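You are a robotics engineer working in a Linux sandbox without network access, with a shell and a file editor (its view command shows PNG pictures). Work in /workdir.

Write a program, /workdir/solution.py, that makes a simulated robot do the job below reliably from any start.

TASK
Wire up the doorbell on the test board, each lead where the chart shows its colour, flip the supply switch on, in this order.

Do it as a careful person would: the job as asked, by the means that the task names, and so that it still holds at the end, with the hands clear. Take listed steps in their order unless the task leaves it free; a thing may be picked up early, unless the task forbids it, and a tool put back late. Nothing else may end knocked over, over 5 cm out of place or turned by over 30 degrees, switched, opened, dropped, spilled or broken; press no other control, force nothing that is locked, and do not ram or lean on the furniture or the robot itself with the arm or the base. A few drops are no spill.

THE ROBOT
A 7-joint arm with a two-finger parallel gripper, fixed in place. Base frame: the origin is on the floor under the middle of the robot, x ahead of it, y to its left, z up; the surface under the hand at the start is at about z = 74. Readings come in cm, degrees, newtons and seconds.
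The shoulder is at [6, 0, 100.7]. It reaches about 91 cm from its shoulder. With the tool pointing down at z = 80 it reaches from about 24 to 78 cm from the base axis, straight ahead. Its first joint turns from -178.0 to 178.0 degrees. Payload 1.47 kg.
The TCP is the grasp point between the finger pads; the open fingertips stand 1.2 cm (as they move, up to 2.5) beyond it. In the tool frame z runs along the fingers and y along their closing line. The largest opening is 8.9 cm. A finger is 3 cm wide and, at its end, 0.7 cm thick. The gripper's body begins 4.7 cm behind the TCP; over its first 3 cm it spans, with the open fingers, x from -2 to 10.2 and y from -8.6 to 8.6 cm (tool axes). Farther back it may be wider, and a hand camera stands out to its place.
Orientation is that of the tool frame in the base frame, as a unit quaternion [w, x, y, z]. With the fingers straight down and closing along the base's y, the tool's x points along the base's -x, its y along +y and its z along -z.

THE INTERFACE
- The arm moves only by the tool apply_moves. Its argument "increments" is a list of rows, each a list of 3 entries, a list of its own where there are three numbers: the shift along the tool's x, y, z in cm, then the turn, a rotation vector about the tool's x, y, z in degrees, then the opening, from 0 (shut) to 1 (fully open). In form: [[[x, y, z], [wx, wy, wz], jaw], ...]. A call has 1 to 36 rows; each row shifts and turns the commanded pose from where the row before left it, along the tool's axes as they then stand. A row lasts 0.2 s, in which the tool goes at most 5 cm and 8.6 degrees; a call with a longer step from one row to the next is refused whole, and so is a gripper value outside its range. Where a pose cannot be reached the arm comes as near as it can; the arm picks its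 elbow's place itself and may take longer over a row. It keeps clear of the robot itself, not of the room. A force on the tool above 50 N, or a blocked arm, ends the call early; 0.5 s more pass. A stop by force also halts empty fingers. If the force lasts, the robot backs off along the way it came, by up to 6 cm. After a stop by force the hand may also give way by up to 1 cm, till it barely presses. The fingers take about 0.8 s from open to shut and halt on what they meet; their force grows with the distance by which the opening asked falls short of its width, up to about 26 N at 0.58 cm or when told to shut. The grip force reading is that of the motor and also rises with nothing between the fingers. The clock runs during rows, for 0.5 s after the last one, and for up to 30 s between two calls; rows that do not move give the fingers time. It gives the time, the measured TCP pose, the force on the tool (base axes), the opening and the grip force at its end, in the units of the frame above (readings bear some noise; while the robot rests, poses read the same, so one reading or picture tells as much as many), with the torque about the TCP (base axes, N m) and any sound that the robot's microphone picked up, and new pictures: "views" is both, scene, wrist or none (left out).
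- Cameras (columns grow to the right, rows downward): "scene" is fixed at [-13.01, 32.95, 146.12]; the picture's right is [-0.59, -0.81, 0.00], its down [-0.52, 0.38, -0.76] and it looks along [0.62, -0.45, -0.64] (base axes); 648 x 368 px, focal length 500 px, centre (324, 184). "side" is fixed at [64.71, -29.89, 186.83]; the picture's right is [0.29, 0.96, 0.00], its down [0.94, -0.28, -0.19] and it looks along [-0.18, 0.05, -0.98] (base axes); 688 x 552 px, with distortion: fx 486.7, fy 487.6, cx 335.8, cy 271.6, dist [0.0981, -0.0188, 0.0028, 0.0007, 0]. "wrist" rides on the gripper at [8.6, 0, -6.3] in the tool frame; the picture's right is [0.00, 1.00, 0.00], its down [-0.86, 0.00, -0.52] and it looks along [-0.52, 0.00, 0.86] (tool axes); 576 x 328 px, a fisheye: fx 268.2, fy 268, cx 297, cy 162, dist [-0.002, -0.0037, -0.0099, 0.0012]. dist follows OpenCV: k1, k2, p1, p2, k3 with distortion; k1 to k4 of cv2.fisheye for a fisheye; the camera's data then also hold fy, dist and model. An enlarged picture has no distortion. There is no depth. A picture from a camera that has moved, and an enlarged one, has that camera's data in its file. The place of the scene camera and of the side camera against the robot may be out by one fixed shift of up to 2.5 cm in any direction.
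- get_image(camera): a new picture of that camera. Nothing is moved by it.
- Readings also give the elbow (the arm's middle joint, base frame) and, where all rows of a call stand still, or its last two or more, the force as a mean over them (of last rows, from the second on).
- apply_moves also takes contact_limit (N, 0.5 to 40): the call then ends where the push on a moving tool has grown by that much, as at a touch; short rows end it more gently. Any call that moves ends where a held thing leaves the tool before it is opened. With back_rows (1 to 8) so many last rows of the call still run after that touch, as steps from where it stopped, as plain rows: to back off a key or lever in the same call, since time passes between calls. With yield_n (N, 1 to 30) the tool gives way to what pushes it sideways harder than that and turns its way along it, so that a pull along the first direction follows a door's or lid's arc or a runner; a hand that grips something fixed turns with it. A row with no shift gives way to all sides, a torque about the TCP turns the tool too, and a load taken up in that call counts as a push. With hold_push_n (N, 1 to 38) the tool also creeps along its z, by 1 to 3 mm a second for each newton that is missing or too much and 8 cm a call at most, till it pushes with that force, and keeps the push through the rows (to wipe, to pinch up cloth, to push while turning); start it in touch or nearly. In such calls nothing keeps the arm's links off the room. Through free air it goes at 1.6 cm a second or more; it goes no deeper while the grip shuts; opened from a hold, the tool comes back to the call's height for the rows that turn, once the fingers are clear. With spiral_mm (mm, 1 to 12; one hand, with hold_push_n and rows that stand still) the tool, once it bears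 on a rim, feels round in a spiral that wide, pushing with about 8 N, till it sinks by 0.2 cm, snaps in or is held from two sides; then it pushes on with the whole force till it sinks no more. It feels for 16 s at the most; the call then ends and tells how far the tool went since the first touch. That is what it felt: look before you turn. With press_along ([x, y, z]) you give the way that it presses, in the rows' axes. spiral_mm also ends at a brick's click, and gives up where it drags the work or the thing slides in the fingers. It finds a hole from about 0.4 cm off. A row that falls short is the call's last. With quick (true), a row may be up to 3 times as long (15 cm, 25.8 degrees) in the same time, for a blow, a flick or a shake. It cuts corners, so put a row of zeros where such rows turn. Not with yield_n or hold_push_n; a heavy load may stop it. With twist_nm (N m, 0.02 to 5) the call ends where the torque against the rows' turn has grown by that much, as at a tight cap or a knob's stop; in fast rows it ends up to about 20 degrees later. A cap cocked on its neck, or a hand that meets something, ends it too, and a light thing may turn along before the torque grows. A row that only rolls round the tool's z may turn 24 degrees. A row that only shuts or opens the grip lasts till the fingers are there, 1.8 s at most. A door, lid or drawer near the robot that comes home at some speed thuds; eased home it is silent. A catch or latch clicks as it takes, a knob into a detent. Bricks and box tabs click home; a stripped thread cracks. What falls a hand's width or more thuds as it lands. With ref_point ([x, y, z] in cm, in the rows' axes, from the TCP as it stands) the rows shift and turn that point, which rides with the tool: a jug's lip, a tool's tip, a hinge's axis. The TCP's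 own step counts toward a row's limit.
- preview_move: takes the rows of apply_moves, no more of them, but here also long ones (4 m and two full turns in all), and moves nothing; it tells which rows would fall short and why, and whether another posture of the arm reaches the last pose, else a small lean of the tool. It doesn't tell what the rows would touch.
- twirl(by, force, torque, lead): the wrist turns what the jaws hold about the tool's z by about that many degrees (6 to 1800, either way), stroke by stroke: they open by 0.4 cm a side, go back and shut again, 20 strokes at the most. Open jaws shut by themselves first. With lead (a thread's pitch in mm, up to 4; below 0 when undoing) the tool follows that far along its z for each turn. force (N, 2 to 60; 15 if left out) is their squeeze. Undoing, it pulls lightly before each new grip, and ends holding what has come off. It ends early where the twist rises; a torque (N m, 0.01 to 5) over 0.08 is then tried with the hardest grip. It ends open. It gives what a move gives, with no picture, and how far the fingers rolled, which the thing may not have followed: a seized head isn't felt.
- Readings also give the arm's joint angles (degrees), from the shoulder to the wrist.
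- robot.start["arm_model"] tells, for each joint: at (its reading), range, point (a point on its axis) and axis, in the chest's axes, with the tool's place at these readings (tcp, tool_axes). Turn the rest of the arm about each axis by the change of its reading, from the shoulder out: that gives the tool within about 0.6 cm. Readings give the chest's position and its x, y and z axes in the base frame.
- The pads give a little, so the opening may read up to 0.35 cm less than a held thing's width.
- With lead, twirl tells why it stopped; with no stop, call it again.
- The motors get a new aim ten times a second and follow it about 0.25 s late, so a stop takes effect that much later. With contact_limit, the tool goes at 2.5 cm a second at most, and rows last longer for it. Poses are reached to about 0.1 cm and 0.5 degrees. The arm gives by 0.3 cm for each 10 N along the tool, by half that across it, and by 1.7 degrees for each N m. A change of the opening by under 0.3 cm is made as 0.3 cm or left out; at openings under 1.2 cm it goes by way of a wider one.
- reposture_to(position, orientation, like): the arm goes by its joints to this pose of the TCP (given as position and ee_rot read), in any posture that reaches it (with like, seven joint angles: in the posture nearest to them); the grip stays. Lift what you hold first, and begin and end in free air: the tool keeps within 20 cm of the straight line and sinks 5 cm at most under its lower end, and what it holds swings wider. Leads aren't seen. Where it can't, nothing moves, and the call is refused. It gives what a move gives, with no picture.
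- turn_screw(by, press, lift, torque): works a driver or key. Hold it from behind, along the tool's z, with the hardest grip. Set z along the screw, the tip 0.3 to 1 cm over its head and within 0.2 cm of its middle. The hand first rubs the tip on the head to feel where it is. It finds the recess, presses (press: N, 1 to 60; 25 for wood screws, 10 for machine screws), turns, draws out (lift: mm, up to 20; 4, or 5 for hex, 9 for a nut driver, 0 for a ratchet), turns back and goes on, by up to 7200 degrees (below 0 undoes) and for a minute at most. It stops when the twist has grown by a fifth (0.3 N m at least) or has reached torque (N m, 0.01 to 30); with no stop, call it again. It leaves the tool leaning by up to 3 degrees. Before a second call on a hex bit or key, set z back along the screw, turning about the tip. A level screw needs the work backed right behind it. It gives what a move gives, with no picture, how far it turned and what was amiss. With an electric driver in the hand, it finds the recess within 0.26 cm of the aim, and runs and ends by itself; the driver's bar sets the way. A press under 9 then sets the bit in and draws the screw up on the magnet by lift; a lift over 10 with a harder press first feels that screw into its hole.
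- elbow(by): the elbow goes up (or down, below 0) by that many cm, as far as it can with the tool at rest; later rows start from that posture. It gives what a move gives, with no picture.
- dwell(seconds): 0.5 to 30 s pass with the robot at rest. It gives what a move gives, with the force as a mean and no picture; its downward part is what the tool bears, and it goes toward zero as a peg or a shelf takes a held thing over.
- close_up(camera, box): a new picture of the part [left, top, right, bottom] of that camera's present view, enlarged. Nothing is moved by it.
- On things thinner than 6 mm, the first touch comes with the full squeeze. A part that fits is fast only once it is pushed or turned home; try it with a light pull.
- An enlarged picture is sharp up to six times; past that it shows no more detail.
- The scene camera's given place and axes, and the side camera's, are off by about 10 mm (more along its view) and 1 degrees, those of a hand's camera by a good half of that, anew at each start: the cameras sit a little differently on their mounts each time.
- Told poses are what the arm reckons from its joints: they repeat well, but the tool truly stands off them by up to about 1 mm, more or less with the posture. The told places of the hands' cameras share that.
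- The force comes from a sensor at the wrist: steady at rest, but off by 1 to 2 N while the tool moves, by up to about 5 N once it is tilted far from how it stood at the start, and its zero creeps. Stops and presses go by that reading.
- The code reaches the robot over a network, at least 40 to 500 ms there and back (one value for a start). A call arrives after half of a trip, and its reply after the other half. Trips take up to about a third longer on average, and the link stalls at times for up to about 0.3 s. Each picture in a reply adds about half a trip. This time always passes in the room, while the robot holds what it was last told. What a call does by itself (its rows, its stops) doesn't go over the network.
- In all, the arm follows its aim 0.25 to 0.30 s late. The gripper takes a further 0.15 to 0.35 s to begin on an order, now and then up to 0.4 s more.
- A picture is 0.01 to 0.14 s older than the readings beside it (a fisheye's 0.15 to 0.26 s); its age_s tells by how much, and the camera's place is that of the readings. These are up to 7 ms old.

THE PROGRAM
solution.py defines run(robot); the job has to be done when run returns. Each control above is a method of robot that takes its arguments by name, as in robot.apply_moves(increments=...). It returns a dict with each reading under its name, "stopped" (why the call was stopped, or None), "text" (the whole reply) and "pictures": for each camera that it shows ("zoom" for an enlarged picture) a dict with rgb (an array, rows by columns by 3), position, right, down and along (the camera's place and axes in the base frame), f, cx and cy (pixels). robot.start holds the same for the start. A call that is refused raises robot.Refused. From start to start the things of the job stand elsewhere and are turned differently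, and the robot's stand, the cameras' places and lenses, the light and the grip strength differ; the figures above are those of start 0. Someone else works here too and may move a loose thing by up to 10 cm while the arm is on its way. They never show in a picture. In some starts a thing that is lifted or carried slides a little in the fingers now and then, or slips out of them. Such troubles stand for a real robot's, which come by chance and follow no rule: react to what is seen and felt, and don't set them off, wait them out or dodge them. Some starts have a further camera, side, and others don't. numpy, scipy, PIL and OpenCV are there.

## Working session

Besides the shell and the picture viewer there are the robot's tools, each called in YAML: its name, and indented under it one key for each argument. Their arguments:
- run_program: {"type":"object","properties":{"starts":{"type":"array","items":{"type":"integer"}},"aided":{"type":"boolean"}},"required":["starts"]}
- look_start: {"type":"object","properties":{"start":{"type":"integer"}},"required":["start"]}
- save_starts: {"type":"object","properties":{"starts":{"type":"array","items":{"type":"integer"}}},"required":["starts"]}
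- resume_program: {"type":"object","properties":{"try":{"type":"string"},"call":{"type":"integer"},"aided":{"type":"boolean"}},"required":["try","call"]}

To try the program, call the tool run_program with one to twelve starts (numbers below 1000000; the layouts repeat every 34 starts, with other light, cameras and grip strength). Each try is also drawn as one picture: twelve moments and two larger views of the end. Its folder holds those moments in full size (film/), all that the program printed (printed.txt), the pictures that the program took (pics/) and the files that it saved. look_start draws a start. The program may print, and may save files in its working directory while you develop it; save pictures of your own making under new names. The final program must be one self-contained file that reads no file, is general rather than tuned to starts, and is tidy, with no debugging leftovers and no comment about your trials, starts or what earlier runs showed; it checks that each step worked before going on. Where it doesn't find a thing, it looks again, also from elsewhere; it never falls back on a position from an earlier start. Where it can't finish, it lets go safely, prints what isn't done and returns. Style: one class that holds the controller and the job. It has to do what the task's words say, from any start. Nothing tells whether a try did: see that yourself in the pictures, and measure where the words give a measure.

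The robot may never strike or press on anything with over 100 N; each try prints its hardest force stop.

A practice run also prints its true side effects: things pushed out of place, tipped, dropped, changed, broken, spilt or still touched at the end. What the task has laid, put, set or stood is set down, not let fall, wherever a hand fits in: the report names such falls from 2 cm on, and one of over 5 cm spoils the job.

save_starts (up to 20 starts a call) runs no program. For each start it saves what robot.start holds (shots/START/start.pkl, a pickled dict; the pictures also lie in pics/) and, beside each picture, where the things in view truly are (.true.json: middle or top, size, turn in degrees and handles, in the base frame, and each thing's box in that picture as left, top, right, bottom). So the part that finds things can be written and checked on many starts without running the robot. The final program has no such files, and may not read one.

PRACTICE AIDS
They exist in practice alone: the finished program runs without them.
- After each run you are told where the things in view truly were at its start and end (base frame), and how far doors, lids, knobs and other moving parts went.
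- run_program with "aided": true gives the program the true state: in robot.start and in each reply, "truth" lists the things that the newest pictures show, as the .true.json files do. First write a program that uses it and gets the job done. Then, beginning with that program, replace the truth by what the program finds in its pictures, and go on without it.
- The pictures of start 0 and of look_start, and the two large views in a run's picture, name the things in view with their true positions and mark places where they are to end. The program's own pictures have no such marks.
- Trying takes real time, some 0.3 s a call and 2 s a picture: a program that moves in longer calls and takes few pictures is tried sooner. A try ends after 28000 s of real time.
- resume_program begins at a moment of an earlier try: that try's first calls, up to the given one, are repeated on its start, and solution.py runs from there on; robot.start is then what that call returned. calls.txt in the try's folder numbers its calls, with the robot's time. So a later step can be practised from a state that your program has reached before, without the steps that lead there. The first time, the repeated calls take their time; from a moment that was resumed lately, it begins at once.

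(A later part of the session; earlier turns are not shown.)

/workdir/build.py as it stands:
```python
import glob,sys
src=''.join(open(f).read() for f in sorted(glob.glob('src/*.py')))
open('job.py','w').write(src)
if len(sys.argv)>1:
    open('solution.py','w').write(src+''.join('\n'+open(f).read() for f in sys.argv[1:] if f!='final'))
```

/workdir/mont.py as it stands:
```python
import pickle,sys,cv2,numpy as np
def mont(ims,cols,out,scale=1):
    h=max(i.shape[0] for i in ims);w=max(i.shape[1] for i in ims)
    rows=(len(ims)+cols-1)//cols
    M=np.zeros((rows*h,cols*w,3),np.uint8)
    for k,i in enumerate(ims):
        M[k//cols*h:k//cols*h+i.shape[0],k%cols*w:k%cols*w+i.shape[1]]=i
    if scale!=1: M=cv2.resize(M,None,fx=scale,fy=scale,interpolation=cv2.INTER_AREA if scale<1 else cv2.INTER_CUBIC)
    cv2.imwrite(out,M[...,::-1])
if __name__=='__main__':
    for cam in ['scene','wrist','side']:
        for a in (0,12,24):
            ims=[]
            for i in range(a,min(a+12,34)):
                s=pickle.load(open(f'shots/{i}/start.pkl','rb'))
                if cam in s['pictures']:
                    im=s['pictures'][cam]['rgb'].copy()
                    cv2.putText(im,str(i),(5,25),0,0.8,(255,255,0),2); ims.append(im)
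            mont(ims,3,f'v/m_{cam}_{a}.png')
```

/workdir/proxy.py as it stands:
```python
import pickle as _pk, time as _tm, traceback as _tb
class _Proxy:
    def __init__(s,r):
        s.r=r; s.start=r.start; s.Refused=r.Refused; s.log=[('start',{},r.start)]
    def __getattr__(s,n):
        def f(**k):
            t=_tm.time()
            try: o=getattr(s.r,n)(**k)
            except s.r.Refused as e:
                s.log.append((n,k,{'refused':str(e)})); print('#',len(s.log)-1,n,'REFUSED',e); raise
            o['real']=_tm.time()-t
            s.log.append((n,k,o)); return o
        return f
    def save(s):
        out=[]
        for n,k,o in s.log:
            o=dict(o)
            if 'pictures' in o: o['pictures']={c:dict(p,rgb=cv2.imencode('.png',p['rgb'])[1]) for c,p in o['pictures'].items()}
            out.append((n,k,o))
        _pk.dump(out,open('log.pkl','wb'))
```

resume_program:
  try: "024_start785834"
  call: 462

```text
start 785834: the program ran to its end; ended at 1054 s after 106 calls; force stops 0; side effects: none; picture: runs/025_start785834/film.png
truly, at the start (base frame, cm): patch lead middle [45.8, 34.3, 74.3]; banana plug middle [54.7, 44.6, 74.6], turned -54.0 degrees; banana plug middle [58.3, 39.6, 74.6], turned -54.0 degrees; patch lead middle [66.0, 20.5, 78.2]; banana plug middle [77.4, 23.0, 74.6], turned -91.0 degrees; banana plug middle [77.3, 16.8, 74.6], turned -91.0 degrees; patch lead middle [51.6, -30.5, 74.3]; banana plug middle [64.9, -28.1, 74.6], turned -93.0 degrees; banana plug middle [64.6, -34.3, 74.6], turned -93.0 degrees; patch lead middle [51.2, -50.9, 74.3]; banana plug middle [61.0, -41.6, 74.6], turned -60.0 degrees; banana plug middle [64.1, -46.9, 74.6], turned -60.0 degrees; supply switch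 middle [61.7, 5.7, 84.0], turned to -26.0 degrees (shut -26.0, open 26.0)
truly, at the end (base frame, cm): patch lead middle [43.4, 10.6, 76.3]; banana plug middle [56.3, 13.7, 79.0], turned -90.0 degrees; banana plug middle [56.3, 7.1, 79.0], turned -90.0 degrees; patch lead middle [61.3, 3.3, 81.7]; banana plug middle [56.3, -4.3, 79.0], turned -90.0 degrees; banana plug middle [69.5, 19.1, 74.8], turned -14.0 degrees; patch lead middle [45.8, -6.3, 76.8]; banana plug middle [56.3, -15.7, 79.0], turned -90.0 degrees; banana plug middle [56.3, 2.3, 79.0], turned -90.0 degrees; patch lead middle [43.6, -14.8, 76.4]; banana plug middle [56.3, -9.1, 79.0], turned -90.0 degrees; banana plug middle [56.3, -20.5, 79.0], turned -90.0 degrees; supply switch middle [61.7, 5.7, 84.0], turned to -26.0 degrees (shut -26.0, open 26.0)
truly, parts that move: supply switch turns from -26 (shut) to 26 (open) degrees: -26 at the start, -26 to -26 on the way, -26 at the end
not every plug could be found, taken and seated
(take@44) bluH0! (-0.05) (-0.05,-0.01) (0.01,-0.01) (-0.01,-0.01) | real 84
```

View /workdir/runs/025_start785834/film.png

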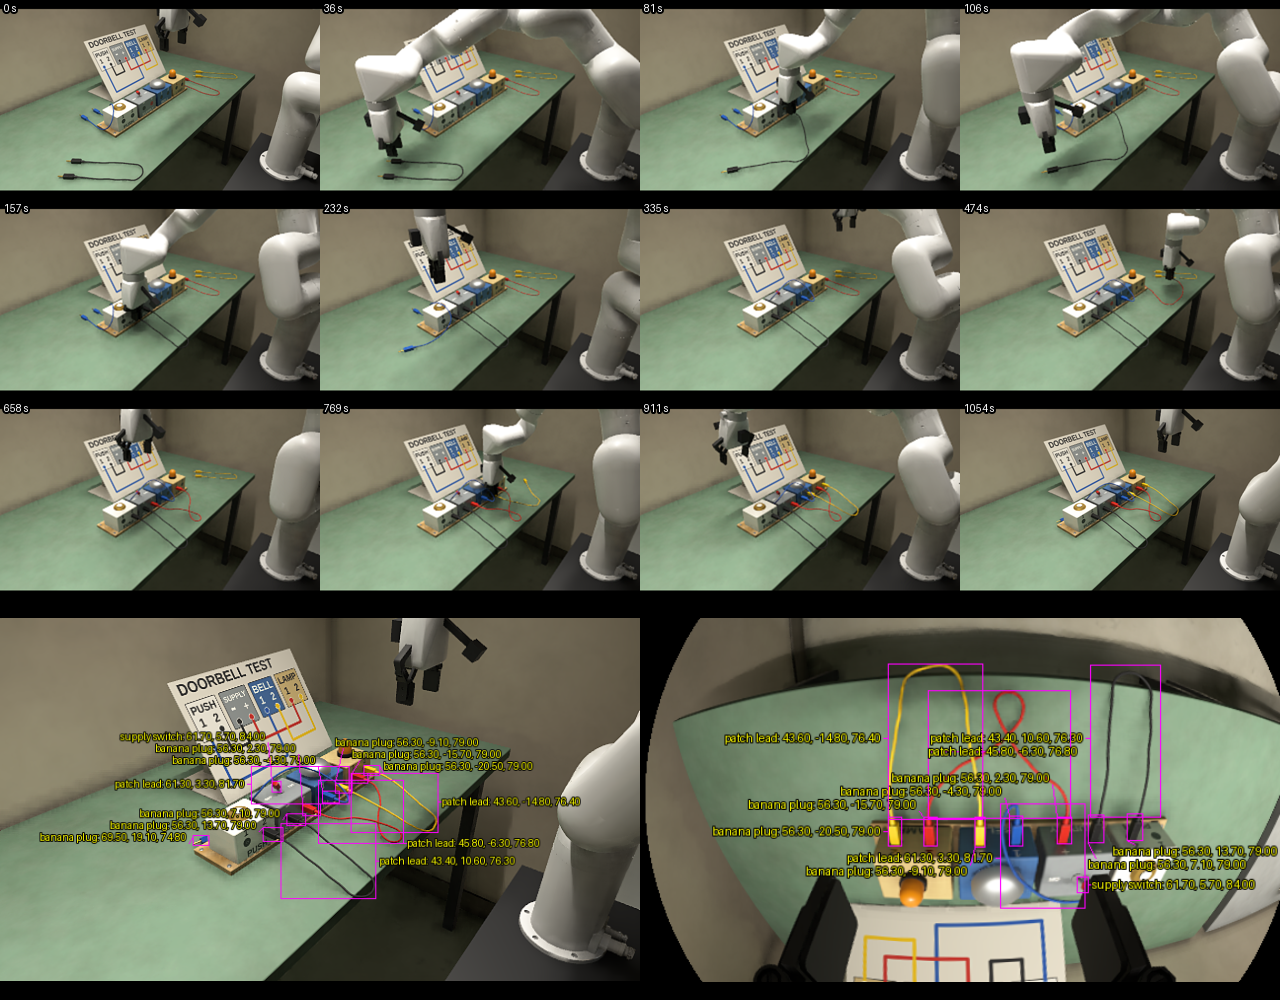

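```bash
cd /workdir && cat tr.sh lc.py lp.py; ./tr.sh 025_start785834 0 110 200 | head -80
```

```text
#!/bin/bash
# tr.sh run lo hi
awk -v lo=$2 -v hi=$3 '{s=$1; sub(/#/,"",s); split(s,a,"-"); if (a[2]+0>=lo && a[2]+0<=hi) print}' runs/$1/trace.txt | grep -vE " (plug_in|haul|put_down\(\)|unwind.*|spot_mouth) ->" | sed 's/^ *//' | cut -c1-${4:-150}
import sys,pickle,numpy as np
r,rg=sys.argv[1].split(':'); lo,hi=map(int,rg.split('-'))
L=pickle.load(open(f'runs/{r}/log.pkl','rb')); S=pickle.load(open(f'runs/{r}/states.pkl','rb'))[-1][2]
from job import *
from types import SimpleNamespace as NS
j=DoorbellJob(NS(start=L[0][2])); j.board=S['board']; j.table=S['table']
f=lambda x,n=2:'['+','.join(f'{v:g}' for v in np.round(x,n))+']'
for i,(n,k,o) in enumerate(L[:hi+1]):
    if 'position' in o and n!='close_up': j.heard=''; j.note(o)
    if i<lo: continue
    if n=='close_up' or 'position' not in o: print(i,n); continue
    x=[l for l in o['text'].splitlines() if 'went since' in l or 'short' in l]
    print(i,n[:5],len(k.get('increments',[])),{a[:7]:b for a,b in k.items() if a in('contact_limit','hold_push_n')} or '',f(j.local(j.board,j.pose[:3])),f(wrap(j.pose[3:]),1),'F',f(o['force'],0),'w',o['gripper_width'],'j7',round(j.joints[6]),'el',round(o['elbow'][2]),(o['stopped'] or '')[:int(sys.argv[2]) if len(sys.argv)>2 else 30],j.heard,*[y[:90] for y in x])
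import pickle,sys,cv2,glob,numpy as np
from mont import mont
def load(r):
    L=pickle.load(open(f'runs/{r}/log.pkl','rb'))
    for n,k,o in L:
        for c,p in o.get('pictures',{}).items(): p['rgb']=cv2.imdecode(p['rgb'],1)
    return L
if __name__=='__main__':
    cols,sc=int(sys.argv[1]),float(sys.argv[2]); ims=[]
    for a in sys.argv[3:]:
        r,*sel=a.split(':'); L=load(r)
        lo,hi=0,9999; want=None
        if sel and '-' in sel[0]: lo,hi=map(int,sel[0].split('-'))
        elif sel: want=list(map(int,sel[0].split(',')))
        for i,(n,k,o) in enumerate(L):
            for c,p in o.get('pictures',{}).items():
                if c in('zoom','wrist') and lo<=i<=hi and (want is None or i in want):
                    im=p['rgb'].copy(); cv2.putText(im,f'{r[9:]}:{i}',(5,35),0,1.2,(255,255,0),3); ims.append(im)
    mont(ims,cols,'v/a.png',sc)
#4-3 spot_leads -> <> w8.88
#7-6 spot_leads -> <> w8.88
#10-9 spot_leads -> <> w8.88
#15-14 spot_leads -> <> w8.88
#18-17 spot_leads -> <> w8.88
#21-20 spot_leads -> <> w8.88
#24-23 spot_leads -> <> w8.88
#29-28 spot_leads -> <> w8.88
#32-31 spot_leads -> <> w8.88
#35-34 spot_leads -> <blue[12,16,57]0.85> w8.88
#1-34 next_plan() -> <blue cost 12 rope 0 at [13,15,202,-10,-16] open 4.2 goal [-10,24]> w8.88
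#38-37 spot_leads -> <blue[12,16,54]0.93> w4.20
#38-41 touch_down -> -0.05 w4.20
#35-44 take -> False w4.20
#48-47 spot_leads -> <blue[12,20,78]0.77> w8.88
#51-50 spot_leads -> <> w8.88
#54-53 spot_leads -> <> w8.88
#59-58 spot_leads -> <> w8.88
#62-61 spot_leads -> <blue[12,20,78]0.96> w8.88
#65-64 spot_leads -> <> w8.88
#70-69 spot_leads -> <> w8.88
#73-72 spot_leads -> <> w8.88
#76-75 spot_leads -> <> w8.88
#79-78 spot_leads -> <> w8.88
#84-83 spot_leads -> <> w8.88
#87-86 spot_leads -> <> w8.88
#90-89 spot_leads -> <> w8.88
#90-94 plug_gaps(0) -> (-0.05) w8.88
#95-97 plug_gaps(1) -> (-0.05,-0.01) w8.88
#98-100 plug_gaps(2) -> (0.01,-0.01) w8.88
#101-105 plug_gaps(3) -> (-0.01,-0.01) w8.88
#90-105 check_plugs() -> None w8.88
#45-105 next_plan() -> None w8.88
```

```bash
cd /workdir && python3 lc.py 025_start785834:35-46; python3 lp.py 3 0.6 025_start785834:34,37,47,61; cat t_plan.py; cat src/30_leads.py
```

```text
35 apply 7  [12.77,15.4,12] [-158.2,-9.8,-16.1] F [-1,0,1] w 4.2 j7 -5 el 118  
36 dwell 0  [12.78,15.4,12] [-158.2,-9.9,-16] F [-1,-0,1] w 4.2 j7 -5 el 118  
37 close_up
38 apply 3  [12.4,15.21,8.19] [-160.8,-9.9,-16.4] F [-1,-0,1] w 4.2 j7 -4 el 117  
39 apply 17 {'contact': 5.0} [12.51,15.31,3.5] [-160.8,-10.1,-15.8] F [-1,-0,1] w 4.2 j7 -4 el 115  
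40 apply 11 {'contact': 4.0} [12.58,15.3,3.21] [-160.4,-9.9,-15.9] F [-1,0,1] w 4.2 j7 -4 el 115 stopped in row 11: the force o 
41 apply 2  [12.58,15.29,3.21] [-160.4,-10,-15.8] F [-1,0,1] w 4.2 j7 -4 el 115  
42 apply 1  [12.4,15.05,2.84] [-160.5,-8.7,-16.8] F [2,0,2] w 0.0 j7 -5 el 115 stopped in row 1: the held thi 
43 apply 1  [12.56,15.08,3.13] [-160.5,-8.9,-16.6] F [0,0,4] w 4.2 j7 -5 el 115  
44 apply 5 {'contact': 5.0} [12.36,15.13,13.51] [-160.6,-8.6,-16.8] F [-1,-0,0] w 4.2 j7 -4 el 119  
45 apply 25  [6.39,14.97,25.85] [6.6,-9.7,-0] F [-1,0,1] w 8.88 j7 -154 el 118  
46 dwell 0  [6.39,14.98,25.84] [6.6,-9.7,-0] F [-1,0,1] w 8.88 j7 -154 el 118  
from dat import *
from job import *
import time
for r in RUNS:
    j,V=get(r); j.chart,j.wiring=j.spot_chart(V['chart']); t=time.time(); out=[]
    for s in (1,-1):
        S=j.spot_leads(V[f'side{s}'],j.world(j.board,[5,s*35,0]))
        for p in S.plugs:
            P=j.ways_to_take(S,p.colour,p); L=lambda x:','.join(f'{v:.0f}' for v in x)
            if not P: out.append(f'{p.colour[:3]}({L(j.local(j.board,p.place[:2]))})NONE'); continue
            x=min(P,key=lambda x:x.cost)
            if x.goal is None: out.append(f'{x.cost:.0f}')
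            else: out.append(f"{p.colour[:3]}({L(j.local(j.board,p.place[:2]))}) c{x.cost:.0f} s{x.rope:.0f} {L(j.local(j.board,x.pose[:2]))}/{L(wrap(x.pose[3:]))}>{L(j.local(j.board,x.goal[:2]))}")
    print(r[9:],f'{time.time()-t:.1f}s',' | '.join(out))

    # ---- Finding the leads ----

    def outlined(self, view, solids):
        """One where convex solids, given by their corners, show in a view, zero elsewhere."""
        mask = np.zeros(view.rgb.shape[:2], np.uint8)
        for solid in solids:
            corners = np.clip(self.project(view, solid), -20000, 20000).round().astype(np.int32)
            cv2.fillConvexPoly(mask, cv2.convexHull(corners), 1)
        return mask

    def uncovered(self, view):
        """Zero where modules, seated plugs, chart or fingers cover a view, one elsewhere."""
        half = view.width / 2
        finger = np.vstack([grid([-1.8, 1.8], [half - 0.15, half + outside], [fingertip(view.width) - back])
                            for outside, back in ((1.0, 0.0), (1.7, 1.1), (4.0, 6.5))])
        solids = [view.pose[:3] + (finger * [1, side, 1]) @ tool_axes(view.pose).T for side in (-1, 1)]
        solids += [self.world(self.board, grid(*np.maximum(box, [-99, -99, PLATE_TOP]).T)) for box in self.boxes()[1:]]
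        edges = [-CHART_HALF_WIDTH - 0.3, CHART_HALF_WIDTH + 0.3]
        solids.append(self.world(self.chart, np.vstack([
            grid([-0.6, CHART_DEPTH], edges, [0.0]), grid([CHART_TOP[0]], edges, [CHART_TOP[2] + 0.5])])))
        return 1 - self.outlined(view, solids)

    def lead_images(self, view):
        """How much each pixel of a view looks like each colour of lead, and how much like glare on one."""
        red, blue, light = view.tint[..., 0], view.tint[..., 1], view.rgb[..., 1]
        uncovered = self.uncovered(view)
        table = likeness(view.tint, TABLE_TINT) ** 2 * uncovered * (light > 20)
        spread = 1.2 * view.picture["f"] / (view.picture["position"][2] - self.table)
        nearby, ground = (cv2.GaussianBlur(image, (0, 0), spread) for image in (table, table * light))
        darkness = 1.0 - light * nearby / (ground + 1e-3)
        greyness = 1.0 - np.linalg.norm(view.tint - [0.03, 0.0], axis=-1) / 0.25
        images = {"red": ramp(red + 0.3 * ramp(blue, -0.12, 0.0) * ramp(red, 0.15, 0.3), 0.3, 0.8)
                  * ramp(blue, -1.2, -0.8),
                  "blue": ramp(blue - red + 0.25 * ramp(blue, 0.1, 0.25) * ramp(-darkness, -0.3, -0.1), 0.3, 0.8),
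                  "yellow": ramp(-blue - 0.35 * ramp(darkness, -0.1, 0.1), 0.3, 0.7) * ramp(-red, -0.7, -0.45)
                  * ramp(-red - blue, 0.2, 0.4)}
        plate = self.outlined(view, [self.world(self.board, grid(*BOARD_BOXES[0, :, :2].T, [0.0, PLATE_TOP]))])
        known = cv2.morphologyEx(np.uint8(sum(images.values(), table + plate) > 0.3), cv2.MORPH_OPEN, np.ones((4, 4)))
        margin = cv2.distanceTransform(1 - known, cv2.DIST_L2, 5) < 2.0 * spread
        enclosed = cv2.distanceTransform(np.pad(np.uint8(margin), 1), cv2.DIST_L2, 5)[1:-1, 1:-1] > 2.0 * spread
        fringe = cv2.dilate(np.maximum(images["red"], ramp(red, 0.12, 0.2)), np.ones((3, 3)))
        images["black"] = ramp(np.maximum(darkness, 0.0) + 0.7 * greyness, 0.45, 0.7) * enclosed * (1.0 - fringe)
        glare = ramp(-darkness, 0.0, 0.15) * ramp(red + blue, -0.2, -0.1) * enclosed * (1 - plate)
        return ({colour: image * uncovered * (nearby > 0.03) for colour, image in images.items()},
                glare * uncovered * (nearby > 0.03))

    def spot_plugs(self, view, colour, glare, middle):
        """The places of the plugs that an image of one colour shows round a middle."""
        scale = view.picture["f"] / (view.picture["position"][2] - self.table)
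        beside = cv2.distanceTransform(np.uint8(cv2.blur(colour, (3, 3)) < 0.6), cv2.DIST_L2, 5) < 3.0 * scale
        image = np.maximum(colour, glare * beside)
        patch = self.coloured(view, image, middle, PLUG_HALF)

        def level(trials, source, xs, ys, z):
            return self.sample(view, source, self.world(trials, grid(xs, ys, [z])))

        def inside(trials, xs, ys):
            return sum(level(trials, image, xs, ys, z) for z in (0.1, 2 * PLUG_HALF - 0.1)).mean(1) / 2

        def outside(trials, xs, ys):
            return 1.0 - np.minimum(*[level(trials, image, xs, ys, z) for z in (0.0, 2 * PLUG_HALF)]).mean(1)

        brass = ramp(view.tint[..., 0] - view.tint[..., 1], 0.1, 0.45) * ramp(-view.tint[..., 0], -0.7, -0.4)
        brass *= 1.0 - 0.7 * image

        def score(trials):
            body = inside(trials, np.linspace(-1.45, 1.45, 7), [-0.5, 0, 0.5])
            flanks = outside(trials, np.linspace(-1.4, 1.4, 5), [-0.9, 0.9])
            ends = outside(trials, [1.85, 2.1], [-0.5, 0.5]) + outside(trials, [-2.0, -2.4], [-0.7, 0.7]) / 2
            tail = level(trials, colour, [-2.0, -2.4, -2.8, -3.2, -3.6], [0], PLUG_HALF).mean(1)
            dyed = level(trials, colour, np.linspace(-2.6, 1.4, 11), [0], PLUG_HALF).mean(1)
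            pin = level(trials, brass, [2.3, 2.6, 2.9, 3.2], [0], PLUG_HALF).mean(1)
            pin -= level(trials, brass, [2.6, 3.2], [-0.6, 0.6], PLUG_HALF).mean(1)
            return body * ramp(dyed, 0.0, 0.2) * (0.25 + 0.2 * flanks + 0.1 * ends + 0.15 * tail + 0.25 * pin)

        ring = np.c_[0.45 * heading(np.arange(0, 360, 45)), np.full(8, self.table + PLUG_HALF)]
        thick = patch[self.sample(view, image, np.c_[patch, 0 * patch[:, 0]][:, None] + ring).mean(1) > 0.75]
        plugs = []
        if len(thick):
            trials = np.array([[x, y, yaw] for x, y in thick[::len(thick) // 600 + 1] for yaw in range(0, 360, 12)])
            scores = score(trials)
            for _ in range(5):
                if scores.max() > 0.4:
                    guess = trials[scores.argmax()]
                    place, quality = max((climb(score, guess + [0, 0, flip], [0.2, 0.2, 5.0]) for flip in (0, 180)),
                                         key=lambda fit: fit[1])
                    if quality > 0.68 and all(np.linalg.norm((place - other)[:2]) > 1.1 for other, _ in plugs):
                        plugs.append((place, quality))
                    scores[(np.abs(self.local(guess, trials[:, :2])) < [2.6, 0.9]).all(1)] = 0.0
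        return plugs

    def coloured(self, view, image, middle, height):
        """The points of a level round a middle at which an image is lit."""
        points = grid(np.arange(-36, 36, 0.2), np.arange(-36, 36, 0.2), [self.table + height]) + np.r_[middle[:2], 0]
        return points[self.sample(view, image, points) > 0.5, :2]

    def spot_cable(self, view, image, middle):
        """Knots along the cable that an image shows, as rows of x, y, direction and breadth."""
        points = self.coloured(view, image, middle, CABLE_RADIUS)
        points = points[::len(points) // 4000 + 1]
        knots, left = [], np.ones(len(points), bool)
        while left.any():
            distance = np.linalg.norm(points - points[left.argmax()], axis=1)
            left &= distance > 0.9
            near = points[distance < 1.3]
            if len(near) >= 8:
                spreads, axes = np.linalg.eigh(np.cov(near.T))
                knots.append([*near.mean(0), bearing(axes[:, 1]), np.sqrt(12.0 * abs(spreads[0]))])
        return np.array(knots).reshape(-1, 4)

    def spot_leads(self, view, middle):
        """All that a view shows of the leads: loose plugs, cables and where they cover the table."""
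        images, glare = self.lead_images(view)
        plugs = [SimpleNamespace(colour=colour, place=place, quality=quality) for colour in self.unfinished()
                 for place, quality in self.spot_plugs(view, images[colour], glare, middle)]
        cables = {colour: self.spot_cable(view, image, middle) for colour, image in images.items()}
        return SimpleNamespace(plugs=plugs, cables=cables)

    def unfinished(self):
        return sorted({colour for k, colour in enumerate(self.wiring) if k not in self.seated})
```

View /workdir/v/a.png

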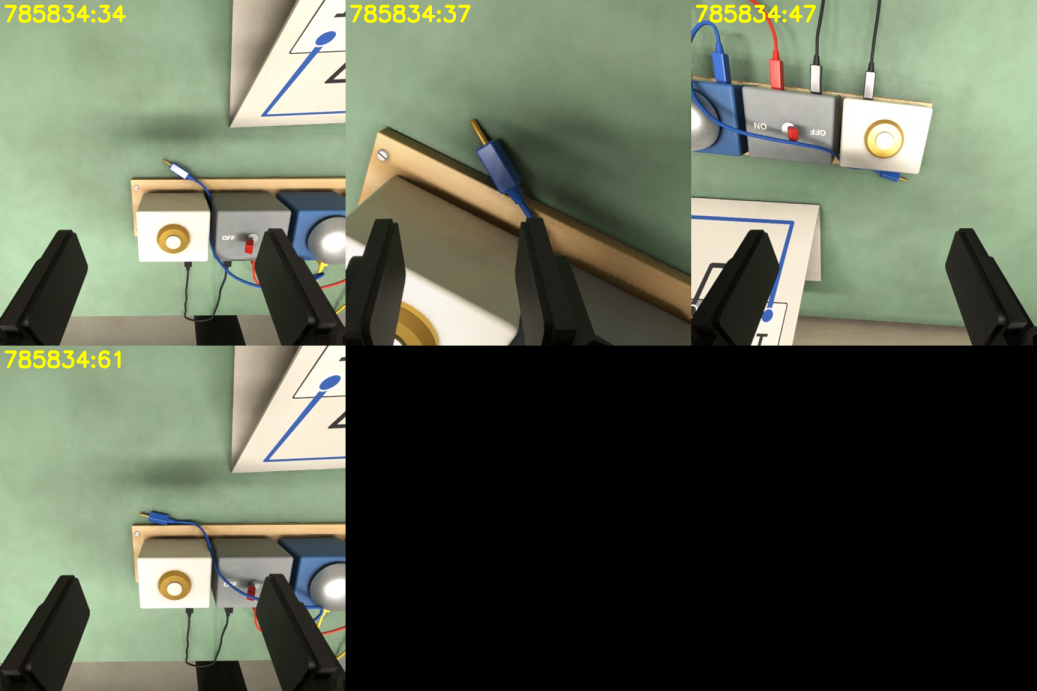

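```bash
cd /workdir && python3 build.py proxy.py debug.py && python3 -c "
import random
random.seed(77)
print([34*random.randrange(3000,29000)+m for m in (26,26,31,22,3,20,7,11,17,12,16,6)])"
```

```text
[383580, 465112, 321841, 369942, 317155, 230200, 427659, 632581, 723571, 783100, 366944, 264050]
```

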